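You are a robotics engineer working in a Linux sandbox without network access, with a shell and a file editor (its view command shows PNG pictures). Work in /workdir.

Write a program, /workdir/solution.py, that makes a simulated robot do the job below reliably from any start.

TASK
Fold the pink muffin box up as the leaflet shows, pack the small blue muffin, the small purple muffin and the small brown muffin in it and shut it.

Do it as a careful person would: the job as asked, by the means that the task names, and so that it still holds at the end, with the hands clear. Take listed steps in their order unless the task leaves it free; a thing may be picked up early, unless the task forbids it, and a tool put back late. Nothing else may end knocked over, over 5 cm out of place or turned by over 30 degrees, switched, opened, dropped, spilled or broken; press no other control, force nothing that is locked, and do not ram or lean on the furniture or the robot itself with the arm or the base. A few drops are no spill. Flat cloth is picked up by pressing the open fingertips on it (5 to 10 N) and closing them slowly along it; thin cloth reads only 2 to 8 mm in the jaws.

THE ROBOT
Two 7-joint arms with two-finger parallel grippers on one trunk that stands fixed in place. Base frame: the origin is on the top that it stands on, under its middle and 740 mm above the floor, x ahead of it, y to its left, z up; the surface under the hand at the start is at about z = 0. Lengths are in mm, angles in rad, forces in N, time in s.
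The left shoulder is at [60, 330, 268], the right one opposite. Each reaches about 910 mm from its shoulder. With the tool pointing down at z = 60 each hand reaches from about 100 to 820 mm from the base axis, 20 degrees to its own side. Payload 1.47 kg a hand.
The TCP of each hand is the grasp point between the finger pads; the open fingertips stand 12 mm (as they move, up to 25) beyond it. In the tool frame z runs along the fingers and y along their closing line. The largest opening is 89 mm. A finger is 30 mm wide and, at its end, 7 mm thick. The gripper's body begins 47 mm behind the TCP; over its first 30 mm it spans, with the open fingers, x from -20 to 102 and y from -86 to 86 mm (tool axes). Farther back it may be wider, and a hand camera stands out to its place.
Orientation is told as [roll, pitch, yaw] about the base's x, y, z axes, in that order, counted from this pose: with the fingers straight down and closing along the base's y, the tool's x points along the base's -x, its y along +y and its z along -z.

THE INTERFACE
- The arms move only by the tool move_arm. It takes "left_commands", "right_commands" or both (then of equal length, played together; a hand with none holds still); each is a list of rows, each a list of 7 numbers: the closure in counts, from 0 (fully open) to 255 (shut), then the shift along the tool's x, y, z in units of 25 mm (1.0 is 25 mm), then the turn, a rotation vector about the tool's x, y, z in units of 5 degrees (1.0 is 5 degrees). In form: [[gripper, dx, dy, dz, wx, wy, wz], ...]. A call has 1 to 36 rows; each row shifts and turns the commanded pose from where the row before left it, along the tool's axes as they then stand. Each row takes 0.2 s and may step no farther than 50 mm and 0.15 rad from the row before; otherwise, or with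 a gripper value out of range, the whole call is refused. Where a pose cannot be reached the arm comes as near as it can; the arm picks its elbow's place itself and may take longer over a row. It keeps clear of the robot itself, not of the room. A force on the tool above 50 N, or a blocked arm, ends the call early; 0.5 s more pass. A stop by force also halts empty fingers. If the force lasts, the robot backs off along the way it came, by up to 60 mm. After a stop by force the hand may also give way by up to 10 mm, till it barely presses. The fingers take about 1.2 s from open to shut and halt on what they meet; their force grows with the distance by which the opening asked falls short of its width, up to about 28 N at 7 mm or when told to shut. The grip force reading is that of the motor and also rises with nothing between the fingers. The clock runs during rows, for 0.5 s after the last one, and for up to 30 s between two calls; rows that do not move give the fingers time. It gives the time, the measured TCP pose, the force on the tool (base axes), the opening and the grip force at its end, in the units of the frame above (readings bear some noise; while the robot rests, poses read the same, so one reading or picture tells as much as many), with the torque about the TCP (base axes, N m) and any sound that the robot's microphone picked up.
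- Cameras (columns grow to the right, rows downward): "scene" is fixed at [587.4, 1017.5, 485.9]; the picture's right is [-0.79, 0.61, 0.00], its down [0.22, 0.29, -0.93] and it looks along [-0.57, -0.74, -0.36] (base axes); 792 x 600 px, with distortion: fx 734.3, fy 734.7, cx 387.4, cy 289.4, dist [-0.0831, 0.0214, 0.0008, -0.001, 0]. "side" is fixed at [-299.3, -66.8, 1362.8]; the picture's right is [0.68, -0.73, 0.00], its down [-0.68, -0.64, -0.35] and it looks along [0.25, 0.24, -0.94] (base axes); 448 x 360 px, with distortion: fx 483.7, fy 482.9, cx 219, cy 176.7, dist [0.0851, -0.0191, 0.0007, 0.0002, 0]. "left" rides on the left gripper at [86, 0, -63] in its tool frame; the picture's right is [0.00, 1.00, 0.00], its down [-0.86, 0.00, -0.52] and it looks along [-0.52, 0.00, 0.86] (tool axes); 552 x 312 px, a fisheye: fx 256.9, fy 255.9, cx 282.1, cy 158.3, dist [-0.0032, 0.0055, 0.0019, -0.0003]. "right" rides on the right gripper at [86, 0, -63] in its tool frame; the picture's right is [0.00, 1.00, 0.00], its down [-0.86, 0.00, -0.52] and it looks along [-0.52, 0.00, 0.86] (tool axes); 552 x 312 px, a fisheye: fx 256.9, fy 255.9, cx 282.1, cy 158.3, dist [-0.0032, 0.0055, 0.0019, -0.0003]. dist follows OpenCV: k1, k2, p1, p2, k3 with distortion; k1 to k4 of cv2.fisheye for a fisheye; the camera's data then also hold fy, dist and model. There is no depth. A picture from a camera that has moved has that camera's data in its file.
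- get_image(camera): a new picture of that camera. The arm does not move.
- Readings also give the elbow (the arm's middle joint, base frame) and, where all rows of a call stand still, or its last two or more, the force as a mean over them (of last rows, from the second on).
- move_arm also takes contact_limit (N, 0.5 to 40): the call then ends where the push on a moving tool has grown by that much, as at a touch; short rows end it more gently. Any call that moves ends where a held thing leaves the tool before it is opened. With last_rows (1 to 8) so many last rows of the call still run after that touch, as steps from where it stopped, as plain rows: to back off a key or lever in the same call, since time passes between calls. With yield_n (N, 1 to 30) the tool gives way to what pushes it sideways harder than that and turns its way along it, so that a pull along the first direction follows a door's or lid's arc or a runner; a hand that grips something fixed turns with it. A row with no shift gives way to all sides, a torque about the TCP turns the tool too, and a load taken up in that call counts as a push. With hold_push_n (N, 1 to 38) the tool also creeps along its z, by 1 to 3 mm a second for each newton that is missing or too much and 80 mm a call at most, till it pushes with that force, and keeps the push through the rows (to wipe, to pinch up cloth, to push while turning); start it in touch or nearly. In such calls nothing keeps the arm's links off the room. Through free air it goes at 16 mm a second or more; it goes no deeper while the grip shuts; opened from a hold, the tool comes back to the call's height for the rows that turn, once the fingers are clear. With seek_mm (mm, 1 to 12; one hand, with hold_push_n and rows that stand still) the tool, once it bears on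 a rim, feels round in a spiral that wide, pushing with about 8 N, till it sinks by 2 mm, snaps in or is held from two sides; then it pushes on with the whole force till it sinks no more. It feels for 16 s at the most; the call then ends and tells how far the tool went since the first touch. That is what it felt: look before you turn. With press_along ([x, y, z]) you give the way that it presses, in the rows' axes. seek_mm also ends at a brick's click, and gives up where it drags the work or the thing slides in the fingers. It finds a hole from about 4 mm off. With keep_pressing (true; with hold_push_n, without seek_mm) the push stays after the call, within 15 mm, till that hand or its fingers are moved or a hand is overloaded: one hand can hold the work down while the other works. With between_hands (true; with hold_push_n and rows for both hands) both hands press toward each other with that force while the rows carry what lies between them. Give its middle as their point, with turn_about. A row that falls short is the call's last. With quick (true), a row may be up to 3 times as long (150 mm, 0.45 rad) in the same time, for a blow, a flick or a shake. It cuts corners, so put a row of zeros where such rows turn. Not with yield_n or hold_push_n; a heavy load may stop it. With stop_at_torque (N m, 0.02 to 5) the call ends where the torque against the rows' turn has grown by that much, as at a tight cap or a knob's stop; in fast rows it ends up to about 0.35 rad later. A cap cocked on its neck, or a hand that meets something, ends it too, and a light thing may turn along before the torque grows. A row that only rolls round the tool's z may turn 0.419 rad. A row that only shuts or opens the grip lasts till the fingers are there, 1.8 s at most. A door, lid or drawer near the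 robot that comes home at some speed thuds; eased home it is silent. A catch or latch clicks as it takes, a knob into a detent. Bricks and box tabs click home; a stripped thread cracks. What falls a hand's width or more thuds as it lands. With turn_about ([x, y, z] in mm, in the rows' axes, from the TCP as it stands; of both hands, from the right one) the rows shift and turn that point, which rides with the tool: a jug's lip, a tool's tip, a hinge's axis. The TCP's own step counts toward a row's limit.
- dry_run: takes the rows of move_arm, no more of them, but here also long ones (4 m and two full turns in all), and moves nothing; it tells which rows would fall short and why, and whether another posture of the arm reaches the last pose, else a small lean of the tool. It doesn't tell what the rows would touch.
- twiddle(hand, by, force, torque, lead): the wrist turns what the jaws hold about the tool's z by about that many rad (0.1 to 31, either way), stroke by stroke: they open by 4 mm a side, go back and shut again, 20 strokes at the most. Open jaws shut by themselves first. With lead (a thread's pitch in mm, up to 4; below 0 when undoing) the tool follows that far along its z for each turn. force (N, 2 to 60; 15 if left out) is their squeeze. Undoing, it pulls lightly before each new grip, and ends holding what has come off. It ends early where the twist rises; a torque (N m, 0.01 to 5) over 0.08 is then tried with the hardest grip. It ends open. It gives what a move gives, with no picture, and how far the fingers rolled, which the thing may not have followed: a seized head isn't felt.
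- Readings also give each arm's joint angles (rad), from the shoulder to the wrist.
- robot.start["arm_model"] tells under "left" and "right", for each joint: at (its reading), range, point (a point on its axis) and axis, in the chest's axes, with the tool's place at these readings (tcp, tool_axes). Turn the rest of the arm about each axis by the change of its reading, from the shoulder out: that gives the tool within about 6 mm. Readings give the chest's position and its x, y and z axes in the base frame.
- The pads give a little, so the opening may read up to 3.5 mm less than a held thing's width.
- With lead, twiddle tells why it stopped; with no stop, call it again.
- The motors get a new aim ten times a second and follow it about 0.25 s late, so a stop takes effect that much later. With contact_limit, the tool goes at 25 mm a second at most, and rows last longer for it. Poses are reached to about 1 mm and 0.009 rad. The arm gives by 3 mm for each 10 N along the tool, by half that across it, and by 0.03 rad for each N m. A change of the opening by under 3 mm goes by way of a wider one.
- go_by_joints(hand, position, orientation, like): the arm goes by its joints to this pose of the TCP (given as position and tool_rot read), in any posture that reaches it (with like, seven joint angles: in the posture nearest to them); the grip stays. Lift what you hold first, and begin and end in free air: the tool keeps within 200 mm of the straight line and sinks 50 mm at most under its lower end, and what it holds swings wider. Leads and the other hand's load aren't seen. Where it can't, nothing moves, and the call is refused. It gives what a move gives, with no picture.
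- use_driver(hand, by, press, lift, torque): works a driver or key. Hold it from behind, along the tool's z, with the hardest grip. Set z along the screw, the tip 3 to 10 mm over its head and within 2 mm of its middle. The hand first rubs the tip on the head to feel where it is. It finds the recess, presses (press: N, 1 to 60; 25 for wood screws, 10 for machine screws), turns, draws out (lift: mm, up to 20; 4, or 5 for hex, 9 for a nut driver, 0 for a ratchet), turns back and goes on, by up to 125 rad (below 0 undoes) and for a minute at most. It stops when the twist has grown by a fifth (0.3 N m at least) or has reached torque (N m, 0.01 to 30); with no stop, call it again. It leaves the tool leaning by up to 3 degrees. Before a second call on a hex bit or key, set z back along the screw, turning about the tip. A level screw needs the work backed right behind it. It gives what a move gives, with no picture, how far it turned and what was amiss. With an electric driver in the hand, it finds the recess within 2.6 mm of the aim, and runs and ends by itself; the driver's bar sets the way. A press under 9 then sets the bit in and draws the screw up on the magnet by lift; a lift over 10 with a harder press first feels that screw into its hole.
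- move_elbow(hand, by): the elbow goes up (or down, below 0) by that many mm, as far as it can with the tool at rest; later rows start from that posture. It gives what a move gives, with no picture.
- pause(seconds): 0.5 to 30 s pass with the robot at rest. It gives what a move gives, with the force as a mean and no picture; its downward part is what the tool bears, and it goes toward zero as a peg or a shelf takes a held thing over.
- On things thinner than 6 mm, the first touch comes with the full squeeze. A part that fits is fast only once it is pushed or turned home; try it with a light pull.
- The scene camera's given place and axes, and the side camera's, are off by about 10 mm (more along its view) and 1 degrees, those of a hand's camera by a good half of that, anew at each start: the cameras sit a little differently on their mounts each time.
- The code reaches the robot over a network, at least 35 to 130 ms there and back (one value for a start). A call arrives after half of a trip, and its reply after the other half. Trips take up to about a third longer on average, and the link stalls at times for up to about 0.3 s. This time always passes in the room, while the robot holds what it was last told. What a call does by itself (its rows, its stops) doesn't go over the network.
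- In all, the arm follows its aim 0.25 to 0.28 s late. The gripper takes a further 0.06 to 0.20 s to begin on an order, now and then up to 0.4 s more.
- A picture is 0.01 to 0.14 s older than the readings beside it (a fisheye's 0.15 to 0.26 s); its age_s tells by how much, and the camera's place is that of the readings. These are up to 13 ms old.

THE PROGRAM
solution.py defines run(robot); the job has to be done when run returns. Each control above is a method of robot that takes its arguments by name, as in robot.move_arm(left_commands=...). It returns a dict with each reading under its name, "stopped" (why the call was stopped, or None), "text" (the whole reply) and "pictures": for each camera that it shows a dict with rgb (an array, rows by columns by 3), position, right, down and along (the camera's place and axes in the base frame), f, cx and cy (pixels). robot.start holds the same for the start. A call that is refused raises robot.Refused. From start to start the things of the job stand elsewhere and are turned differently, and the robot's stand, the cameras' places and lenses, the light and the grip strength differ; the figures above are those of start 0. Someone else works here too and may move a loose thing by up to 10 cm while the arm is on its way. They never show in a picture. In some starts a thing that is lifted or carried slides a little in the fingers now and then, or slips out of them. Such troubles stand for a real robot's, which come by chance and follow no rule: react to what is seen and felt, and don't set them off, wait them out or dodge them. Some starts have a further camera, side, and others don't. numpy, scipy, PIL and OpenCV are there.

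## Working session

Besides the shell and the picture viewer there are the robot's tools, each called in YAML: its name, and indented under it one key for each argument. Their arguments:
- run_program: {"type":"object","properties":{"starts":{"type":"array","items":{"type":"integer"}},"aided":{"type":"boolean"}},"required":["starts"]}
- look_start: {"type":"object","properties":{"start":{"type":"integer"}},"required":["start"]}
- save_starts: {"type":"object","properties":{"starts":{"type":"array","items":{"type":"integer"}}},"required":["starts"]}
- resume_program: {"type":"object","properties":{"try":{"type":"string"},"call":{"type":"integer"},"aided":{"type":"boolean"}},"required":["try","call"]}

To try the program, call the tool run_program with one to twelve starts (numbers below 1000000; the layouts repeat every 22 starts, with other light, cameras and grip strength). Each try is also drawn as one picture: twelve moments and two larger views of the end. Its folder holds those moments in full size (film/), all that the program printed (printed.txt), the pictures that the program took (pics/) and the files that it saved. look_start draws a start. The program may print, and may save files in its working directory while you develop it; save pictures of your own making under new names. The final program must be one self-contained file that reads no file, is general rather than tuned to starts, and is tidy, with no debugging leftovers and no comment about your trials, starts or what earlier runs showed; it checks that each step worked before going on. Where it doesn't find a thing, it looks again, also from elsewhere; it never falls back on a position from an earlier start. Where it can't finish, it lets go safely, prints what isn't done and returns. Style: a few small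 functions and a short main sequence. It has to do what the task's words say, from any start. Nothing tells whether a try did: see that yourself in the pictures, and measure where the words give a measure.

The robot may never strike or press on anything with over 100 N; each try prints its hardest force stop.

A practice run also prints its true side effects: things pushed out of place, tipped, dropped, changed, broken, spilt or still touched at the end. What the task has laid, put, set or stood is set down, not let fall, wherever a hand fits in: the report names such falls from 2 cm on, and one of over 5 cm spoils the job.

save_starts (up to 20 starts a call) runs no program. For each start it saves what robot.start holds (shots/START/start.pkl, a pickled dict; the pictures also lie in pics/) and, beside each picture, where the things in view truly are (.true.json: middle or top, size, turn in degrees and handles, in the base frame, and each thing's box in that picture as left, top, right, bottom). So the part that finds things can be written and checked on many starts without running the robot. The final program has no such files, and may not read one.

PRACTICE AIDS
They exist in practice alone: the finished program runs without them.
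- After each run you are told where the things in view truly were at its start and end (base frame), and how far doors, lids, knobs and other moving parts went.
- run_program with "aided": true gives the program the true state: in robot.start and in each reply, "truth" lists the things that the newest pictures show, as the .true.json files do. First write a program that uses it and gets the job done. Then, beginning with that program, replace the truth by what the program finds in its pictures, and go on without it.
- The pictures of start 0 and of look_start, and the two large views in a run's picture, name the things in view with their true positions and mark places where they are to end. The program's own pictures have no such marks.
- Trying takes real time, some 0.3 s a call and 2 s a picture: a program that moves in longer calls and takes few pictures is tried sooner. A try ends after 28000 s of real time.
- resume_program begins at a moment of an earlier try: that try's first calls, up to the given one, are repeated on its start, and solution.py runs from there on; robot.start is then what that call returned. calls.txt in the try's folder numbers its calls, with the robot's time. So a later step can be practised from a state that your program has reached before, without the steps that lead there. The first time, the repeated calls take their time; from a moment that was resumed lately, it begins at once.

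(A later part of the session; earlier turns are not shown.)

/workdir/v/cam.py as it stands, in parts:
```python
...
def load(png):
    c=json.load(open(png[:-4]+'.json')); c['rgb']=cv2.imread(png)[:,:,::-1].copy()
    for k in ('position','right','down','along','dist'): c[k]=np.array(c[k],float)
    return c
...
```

```bash
cd /workdir; ls runs | tr '\n' ' '; grep -l "IW" runs/*/*.txt | tr '\n' ' '; for f in $(grep -l "IW" runs/0[23]*/*.txt | tail -3); do echo $f; grep "IW\|WT" $f | tail -n 16 | cut -c1-200; done
```

```text
002_start0 003_start0 004_start0 005_start0 006_start0 007_start0 008_start0 009_start0 010_start0 011_start0 012_start0 013_start0 014_start0 015_start0 016_start0 017_start0 018_start0 019_start0 020_start0 021_start0 022_start0 023_start0 024_start0 025_start0 026_start0 027_start0 028_start0 029_start0 030_start0 031_start0 032_start0 033_start0 033_start3 034_start0 035_start0 035_start3 035_start6 036_start0 036_start3 037_start0 038_start0 039_start0 039_start3 040_start0 040_start3 041_start3 042_start0 042_start3 043_start0 043_start3 044_start0 045_start0 045_start3 045_start6 046_start0 046_start3 047_start0 047_start3 runs/023_start0/log.txt runs/024_start0/log.txt runs/025_start0/log.txt runs/026_start0/log.txt runs/027_start0/log.txt runs/028_start0/log.txt runs/029_start0/log.txt runs/047_start0/log.txt runs/027_start0/log.txt
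#18 psi 20 L[342 88 73] e[ 2.1 -3. 8.3] F[-5.8 -2.9 19.8] w40.8 | B(336,17,1 y-4 t0) FW 92 IW 89 LBE 89 LFE 101 LS 78 RBE 91 RFE 100 RS 78
#19 psi 40 L[342 84 76] e[ 2.3 -5. 15.7] F[-12.9 1.7 35.1] w36.8 | B(336,17,1 y-4 t0) FW 92 IW 94 LBE 89 LFE 101 LS 79 RBE 91 RFE 100 RS 79
#20 psi 55 L[342 83 74] e[ 2.4 -6.8 18.1] F[-14.9 1.3 43.8] w34.6 | B(336,17,1 y-4 t0) FW 92 IW 102 LBE 89 LFE 99 LS 82 RBE 91 RFE 98 RS 82
#21 psi 70 L[343 89 56] e[ 2.3 -3.3 3.4] F[-1.5 -3.2 13.2] w22.8 row 5L: the held thing left the tool | B(336,18,1 y-4 t0) FW 90 IW 129 LBE 89 LFE 90 LS 86 RBE 91 RFE 90 RS 86 WT 18
#22 psi 82 L[342 94 56] e[ 1.8 -2.4 5.7] F[ 2.5 -5.9 1. ] w16.9 | B(336,19,1 y-4 t0) FW 90 IW 126 LBE 89 LFE 90 LS 87 RBE 91 RFE 90 RS 87 WT 33
#23 pinch L[342 96 53] e[2. 0.2 8.1] F[-0.4 2.9 12.2] w11.9 | B(336,19,1 y-4 t0) FW 90 IW 124 LBE 89 LFE 90 LS 87 RBE 91 RFE 90 RS 87 WT 47
#24 pic scene B(336,19,1 y-4 t0) FW 90 IW 124 LBE 89 LFE 90 LS 87 RBE 91 RFE 90 RS 87 WT 48
#25 pic left B(336,19,1 y-4 t0) FW 90 IW 124 LBE 89 LFE 90 LS 87 RBE 91 RFE 90 RS 87 WT 49
#26 down L[343 97 52] e[ 2.2 1.6 11.5] F[-2.5 6.7 18.3] w9.1 | B(336,19,1 y-4 t0) FW 90 IW 121 LBE 89 LFE 90 LS 88 RBE 91 RFE 90 RS 88 WT 58
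#27 open L[343 97 52] e[ 2.1 1.5 11.8] F[-0.1 -1. 1.1] w30.5 | B(336,19,1 y-4 t0) FW 89 IW 116 LBE 89 LFE 90 LS 88 RBE 91 RFE 90 RS 88 WT 40
#28 up L[339 96 127] e[-1.8 0.7 -8.4] F[-0.2 -0.4 -0.6] w30.0 | B(336,19,1 y-4 t0) FW 52 IW 85 LBE 89 LFE 85 LS 84 RBE 91 RFE 88 RS 85 WT 28
#29 unhold R[331 -22 33] e[ -2.1 -0.4 -109. ] F[-0.1 0.4 1.1] w73.4 row 3R: the held thing left the tool | B(336,19,2 y-4 t0) FW 52 IW 85 LBE 89 LFE 85 LS 84 RBE 91 RFE 88 RS 85 WT 28
#30 unhold R[332 -24 142] e[-1.4 -2.8 -0.2] F[0. 1. 0.6] w70.4 | B(336,19,2 y-4 t0) FW 52 IW 85 LBE 89 LFE 85 LS 84 RBE 91 RFE 88 RS 85 WT 28
#31 view L[308 69 66] e[10. -1.4 13.8] F[11.3 13.4 48.7] w31.7 row 9L: the force on the tool passed its limit at 53 N (the readings are from after the stop) | B(334,15,2 y-3 t0) FW 53 IW 92 LBE 89 LFE
#32 pic scene B(334,15,2 y-3 t0) FW 52 IW 92 LBE 89 LFE 87 LS 90 RBE 91 RFE 91 RS 90 WT 30
#33 pic side B(334,15,2 y-3 t0) FW 50 IW 92 LBE 89 LFE 87 LS 90 RBE 91 RFE 89 RS 90 WT 30
runs/028_start0/log.txt
#24 carry 20 L[344 160 40] e[0.1 2.3 0.3] F[ 3.1 13.2 1.7] w0.3 | B(339,17,1 y-4 t0) FW 16 IW 129 LBE 89 LFE 85 LS 84 RBE 91 RFE 91 RS 85 WT 5
#25 carry 45 L[343 146 64] e[0.3 1.9 2.7] F[-1.6 12.6 7.3] w0.3 | B(339,17,1 y-4 t0) FW 43 IW 102 LBE 89 LFE 85 LS 84 RBE 91 RFE 91 RS 85 WT 5
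#26 carry 75 L[341 113 77] e[-0.1 -4.6 0. ] F[-1.9 2.8 9.1] w0.3 | B(339,17,1 y-4 t0) FW 83 IW 94 LBE 89 LFE 88 LS 84 RBE 91 RFE 91 RS 85 WT 2
#27 release L[344 169 82] F[0.1 0.5 0.3] w0.3 | B(340,17,1 y-4 t0) FW 40 IW 85 LBE 89 LFE 85 LS 84 RBE 91 RFE 91 RS 85
#28 to wall L[373 140 56] F[0.8 0. 0. ] w70.6 | B(340,18,1 y-4 t0) FW 37 IW 85 LBE 89 LFE 85 LS 84 RBE 91 RFE 91 RS 85
#29 wall up L[370 88 81] F[-0. 2.5 -0.1] w70.8 | B(340,18,1 y-4 t0) FW 88 IW 85 LBE 89 LFE 89 LS 83 RBE 91 RFE 91 RS 85
#30 psi -25 L[371 98 76] F[-0.3 1.9 -0.3] w46.2 | B(340,18,1 y-4 t0) FW 89 IW 85 LBE 89 LFE 90 LS 83 RBE 91 RFE 92 RS 85
#31 psi 0 L[371 93 70] F[0.8 1.5 1.2] w44.1 | B(340,18,1 y-4 t0) FW 89 IW 86 LBE 89 LFE 90 LS 83 RBE 91 RFE 92 RS 85
#32 psi 20 L[371 90 64] F[-0.2 2.4 2. ] w37.2 | B(340,18,1 y-4 t0) FW 90 IW 106 LBE 89 LFE 90 LS 83 RBE 91 RFE 92 RS 85 WT 3
#33 psi 40 L[370 88 61] F[-0.3 2.1 3.2] w30.9 | B(340,18,1 y-4 t0) FW 90 IW 121 LBE 89 LFE 90 LS 84 RBE 91 RFE 91 RS 85 WT 5
#34 psi 55 L[370 88 59] e[ 0.1 -0.4 2.9] F[-2.2 0.9 7.3] w26.1 | B(340,18,1 y-4 t0) FW 90 IW 124 LBE 89 LFE 90 LS 85 RBE 91 RFE 90 RS 85 WT 14
#35 psi 70 L[371 89 58] e[ 0.5 -1.9 5.1] F[-4.9 -0.4 14.2] w21.1 | B(340,18,1 y-4 t0) FW 90 IW 127 LBE 89 LFE 90 LS 86 RBE 91 RFE 90 RS 86 WT 22
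#36 psi 82 L[371 91 54] e[ 0.3 -3.1 4.4] F[-3.9 -2.7 10.9] w16.9 | B(340,18,1 y-4 t0) FW 90 IW 125 LBE 89 LFE 90 LS 87 RBE 91 RFE 90 RS 87 WT 35
#37 pinch L[371 94 51] e[0.9 0.3 5.7] F[-4. 4.5 17. ] w10.2 | B(341,18,1 y-4 t0) FW 91 IW 123 LBE 89 LFE 90 LS 87 RBE 91 RFE 90 RS 87 WT 53
#38 unhold R[334 -24 38] e[ -2.9 0.3 -94.6] F[0.8 1.3 0.8] w72.4 row 4R: the held thing left the tool | B(341,18,2 y-4 t0) FW 90 IW 121 LBE 89 LFE 90 LS 88 RBE 91 RFE 90 RS 88 WT 58
#39 unhold R[337 -25 131] F[-0.5 0.5 -0.4] w69.8 | B(341,18,2 y-4 t0) FW 90 IW 121 LBE 89 LFE 90 LS 88 RBE 91 RFE 90 RS 88 WT 59
runs/029_start0/log.txt
#1 pic side B(342,17,2 y-4 t0) FW 90 IW 121 LBE 89 LFE 90 LS 88 RBE 91 RFE 90 RS 88 WT 58
#2 press L[375 92 51] e[ 2.6 -1.6 0.2] F[-3.9 2.7 17.9] w9.5 | B(345,15,2 y-4 t0) FW 90 IW 120 LBE 89 LFE 90 LS 88 RBE 91 RFE 90 RS 88 WT 60
#3 press L[376 91 48] e[0.1 0. 2.4] F[-7.1 5.6 27.9] w9.5 | B(345,15,2 y-4 t0) FW 90 IW 119 LBE 89 LFE 90 LS 88 RBE 91 RFE 90 RS 88 WT 60
#4 press L[378 91 36] e[ 1.1 0.9 -3.2] F[-4.9 6.4 30.7] w9.5 | B(345,15,2 y-4 t0) FW 90 IW 119 LBE 89 LFE 90 LS 88 RBE 91 RFE 90 RS 88 WT 61
#5 ease L[375 92 36] e[-4.1 1.8 9.2] F[ 1.3 -0.1 6.8] w9.5 | B(341,16,2 y-4 t0) FW 90 IW 119 LBE 89 LFE 90 LS 88 RBE 91 RFE 90 RS 88 WT 61
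#6 over R[275 98 90] e[ 0.2 -2. 0.6] F[ 0.9 -0.4 0.3] w0.0 | B(341,16,2 y-4 t0) FW 90 IW 119 LBE 89 LFE 90 LS 88 RBE 91 RFE 90 RS 88 WT 61
#7 touch R[275 101 79] e[0.6 0.7 9.7] F[-0.7 1.1 1.1] w0.0 row 6R: TOUCH | B(341,16,2 y-4 t0) FW 90 IW 119 LBE 89 LFE 90 LS 88 RBE 91 RFE 90 RS 88 WT 61
#8 press R[275 101 78] F[-1.5 -1.1 8.4] w0.0 | B(341,16,2 y-4 t0) FW 90 IW 119 LBE 89 LFE 90 LS 88 RBE 91 RFE 90 RS 88 WT 61 right hand out of reach, approached as far as the arm can: row 1 (row 1: th
#9 pic scene B(341,16,2 y-4 t0) FW 90 IW 119 LBE 89 LFE 90 LS 88 RBE 91 RFE 90 RS 88 WT 61
#10 pic side B(341,16,2 y-4 t0) FW 90 IW 119 LBE 89 LFE 90 LS 88 RBE 91 RFE 90 RS 88 WT 61
```

```bash
cd /workdir; ls runs/047_start0/pics | head -20; ls runs/047_start0/pics | wc -l; python3 - <<'E'
import pickle,glob,json,numpy as np
f=open('runs/047_start0/rec.pkl','rb')
for i in range(3): n,d=pickle.load(f)
print(d.keys()); print(d['text'][:1500])
for s in range(20):
    T={}
    for j in glob.glob(f'shots/{s}/pics/*.true.json'):
        x=json.load(open(j)); 
        for t in (x if isinstance(x,list) else x['things']): T[t['name']]=t
    m=[T[k]['centre'][:2] for k in T if 'small' in k]
    b=T.get('pink muffin box'); l=T.get('box leaflet'); p=T.get('long platter')
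    print(s,'box',b and (b['centre'][:2],round(b['yaw']%360-180)),'leaf',l and (l['centre'][:2],l['yaw']),'pl',p and (p['centre'][:2],p['yaw']),[(int(x),int(y),int(np.hypot(x-60,y-330))) for x,y in m],[k for k in T if 'muffin' not in k and k not in('box leaflet','long platter')])
E
```

```text
000_left.json
000_left.png
000_right.json
000_right.png
000_scene.json
000_scene.png
000_side.json
000_side.png
010_side.json
010_side.png
031_side.json
031_side.png
039_side.json
039_side.png
073_side.json
073_side.png
080_side.json
080_side.png
107_side.json
107_side.png
24
dict_keys(['stopped', 'text', 'clock', 'left_position', 'left_tool_rot', 'left_wrist_force', 'left_moment', 'left_grip_width', 'left_grip_force', 'left_joint angles', 'left_elbow', 'right_position', 'right_tool_rot', 'right_wrist_force', 'right_moment', 'right_grip_width', 'right_grip_force', 'right_joint angles', 'right_elbow', "left joints allow a turn about the tool's z of", 'chest position', 'chest axes', 'truth'])
clock: 10.3
left_position: [273.2, 444.4, 312.8]
left_tool_rot: [0.002, -0.002, 1.932]
left_wrist_force: [0.7, -0.1, 0.6]
left_moment: [0.02, -0.01, -0.04]
left_grip_width: 7.3
left_grip_force: 0.0
left_joint angles: [-0.25, -0.843, -0.154, 2.464, -0.117, 1.517, -1.555]
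left_elbow: [-122.5, 292.5, 499.9]
right_position: [388.1, 52.0, 302.1]
right_tool_rot: [0.0, 0.0, 0.0]
right_wrist_force: [0.0, 0.7, -0.6]
right_moment: [-0.03, -0.03, -0.01]
right_grip_width: 88.9
right_grip_force: 0.0
right_joint angles: [0.782, 0.084, 0.082, 1.73, -0.007, 1.328, -2.276]
right_elbow: [112.7, -273.8, 554.9]
left joints allow a turn about the tool's z of: [3.142, -6.109]
chest position: [-0.1, -0.1, 267.8]
chest axes: [[1.0, 0.0, 0.0], [0.0, 1.0, 0.0], [0.0, 0.0, 1.0]]
0 box ([194.0, 155.0], -4) leaf ([417.0, 121.0], -92.0) pl ([123.0, 501.0], 69.0) [(206, 473, 204), (121, 497, 177), (42, 537, 207)] ['folded blue t-shirt', 'folded navy t-shirt']
1 box ([126.0, 154.0], -14) leaf ([396.0, 110.0], -89.0) pl ([264.0, 517.0], -147.0) [(213, 589, 300), (268, 519, 281), (309, 441, 272)] ['folded blue t-shirt', 'folded navy t-shirt']
2 box ([125.0, 153.0], -12) leaf ([403.0, 149.0], -101.0) pl ([194.0, 547.0], -128.0) [(122, 599, 276), (196, 550, 258), (260, 489, 255)] ['folded blue t-shirt', 'folded navy t-shirt']
3 box ([74.0, -149.0], -6) leaf ([336.0, -176.0], -89.0) pl ([186.0, 189.0], -97.0) [(98, 196, 139), (187, 193, 186), (273, 174, 264)] []
4 box ([162.0, 118.0], 12) leaf ([425.0, 66.0], -89.0) pl ([169.0, 534.0], 129.0) [(234, 593, 315), (171, 531, 229), (98, 481, 155)] ['folded blue t-shirt', 'folded navy t-shirt']
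5 box ([133.0, -162.0], -2) leaf ([411.0, -202.0], -91.0) pl ([156.0, 136.0], -83.0) [(69, 122, 208), (156, 140, 212), (244, 142, 263)] ['folded blue t-shirt']
6 box ([152.0, 137.0], 16) leaf ([423.0, 119.0], -77.0) pl ([190.0, 516.0], -107.0) [(105, 538, 212), (191, 520, 230), (273, 487, 264)] ['folded blue t-shirt', 'folded navy t-shirt']
7 box ([161.0, -194.0], 0) leaf ([403.0, -168.0], -93.0) pl ([287.0, 183.0], 115.0) [(365, 224, 322), (289, 179, 274), (205, 150, 231)] []
8 box ([130.0, -174.0], 1) leaf ([419.0, -168.0], -85.0) pl ([274.0, 206.0], -71.0) [(192, 174, 204), (273, 210, 244), (359, 231, 314)] []
9 box ([138.0, 141.0], -6) leaf ([416.0, 230.0], -96.0) pl ([139.0, 553.0], -101.0) [(52, 567, 237), (139, 557, 240), (224, 533, 260)] ['folded blue t-shirt', 'folded navy t-shirt']
10 box ([123.0, 125.0], 0) leaf ([384.0, 133.0], -92.0) pl ([150.0, 529.0], 47.0) [(216, 472, 210), (147, 526, 214), (88, 593, 264)] ['folded blue t-shirt']
11 box ([169.0, 107.0], 6) leaf ([428.0, 69.0], -81.0) pl ([158.0, 544.0], 82.0) [(245, 535, 276), (157, 540, 231), (71, 560, 230)] ['folded blue t-shirt', 'folded navy t-shirt']
12 box ([170.0, -159.0], -11) leaf ([418.0, -223.0], -100.0) pl ([282.0, 156.0], 108.0) [(365, 186, 337), (284, 152, 286), (197, 133, 239)] []
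13 box ([144.0, 139.0], -8) leaf ([384.0, 42.0], -89.0) pl ([149.0, 516.0], -70.0) [(68, 481, 151), (148, 519, 208), (233, 542, 273)] ['folded blue t-shirt', 'folded navy t-shirt']
14 box ([159.0, 117.0], -9) leaf ([430.0, 196.0], -90.0) pl ([133.0, 553.0], -61.0) [(58, 506, 176), (131, 556, 236), (212, 592, 302)] ['folded blue t-shirt', 'folded navy t-shirt']
15 box ([144.0, -157.0], -3) leaf ([408.0, -190.0], -91.0) pl None [(239, 170, 240), (256, 257, 209), (289, 339, 229)] ['folded blue t-shirt', 'folded navy t-shirt']
16 box ([122.0, -170.0], -14) leaf ([388.0, -192.0], -85.0) pl ([209.0, 219.0], 5.0) [(221, 132, 255), (205, 219, 182), (206, 307, 147)] ['folded blue t-shirt']
17 box ([132.0, 124.0], -6) leaf ([386.0, 157.0], -89.0) pl ([171.0, 512.0], 94.0) [(258, 522, 275), (171, 508, 209), (83, 509, 180)] ['folded blue t-shirt']
18 box ([134.0, 132.0], -5) leaf ([385.0, 162.0], -89.0) pl ([192.0, 525.0], -103.0) [(105, 541, 215), (193, 529, 239), (277, 502, 276)] ['folded blue t-shirt', 'folded navy t-shirt']
19 box ([150.0, 98.0], -3) leaf ([418.0, 137.0], -85.0) pl ([183.0, 553.0], 126.0) [(252, 609, 338), (185, 550, 253), (110, 505, 182)] ['folded blue t-shirt', 'folded navy t-shirt']
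```

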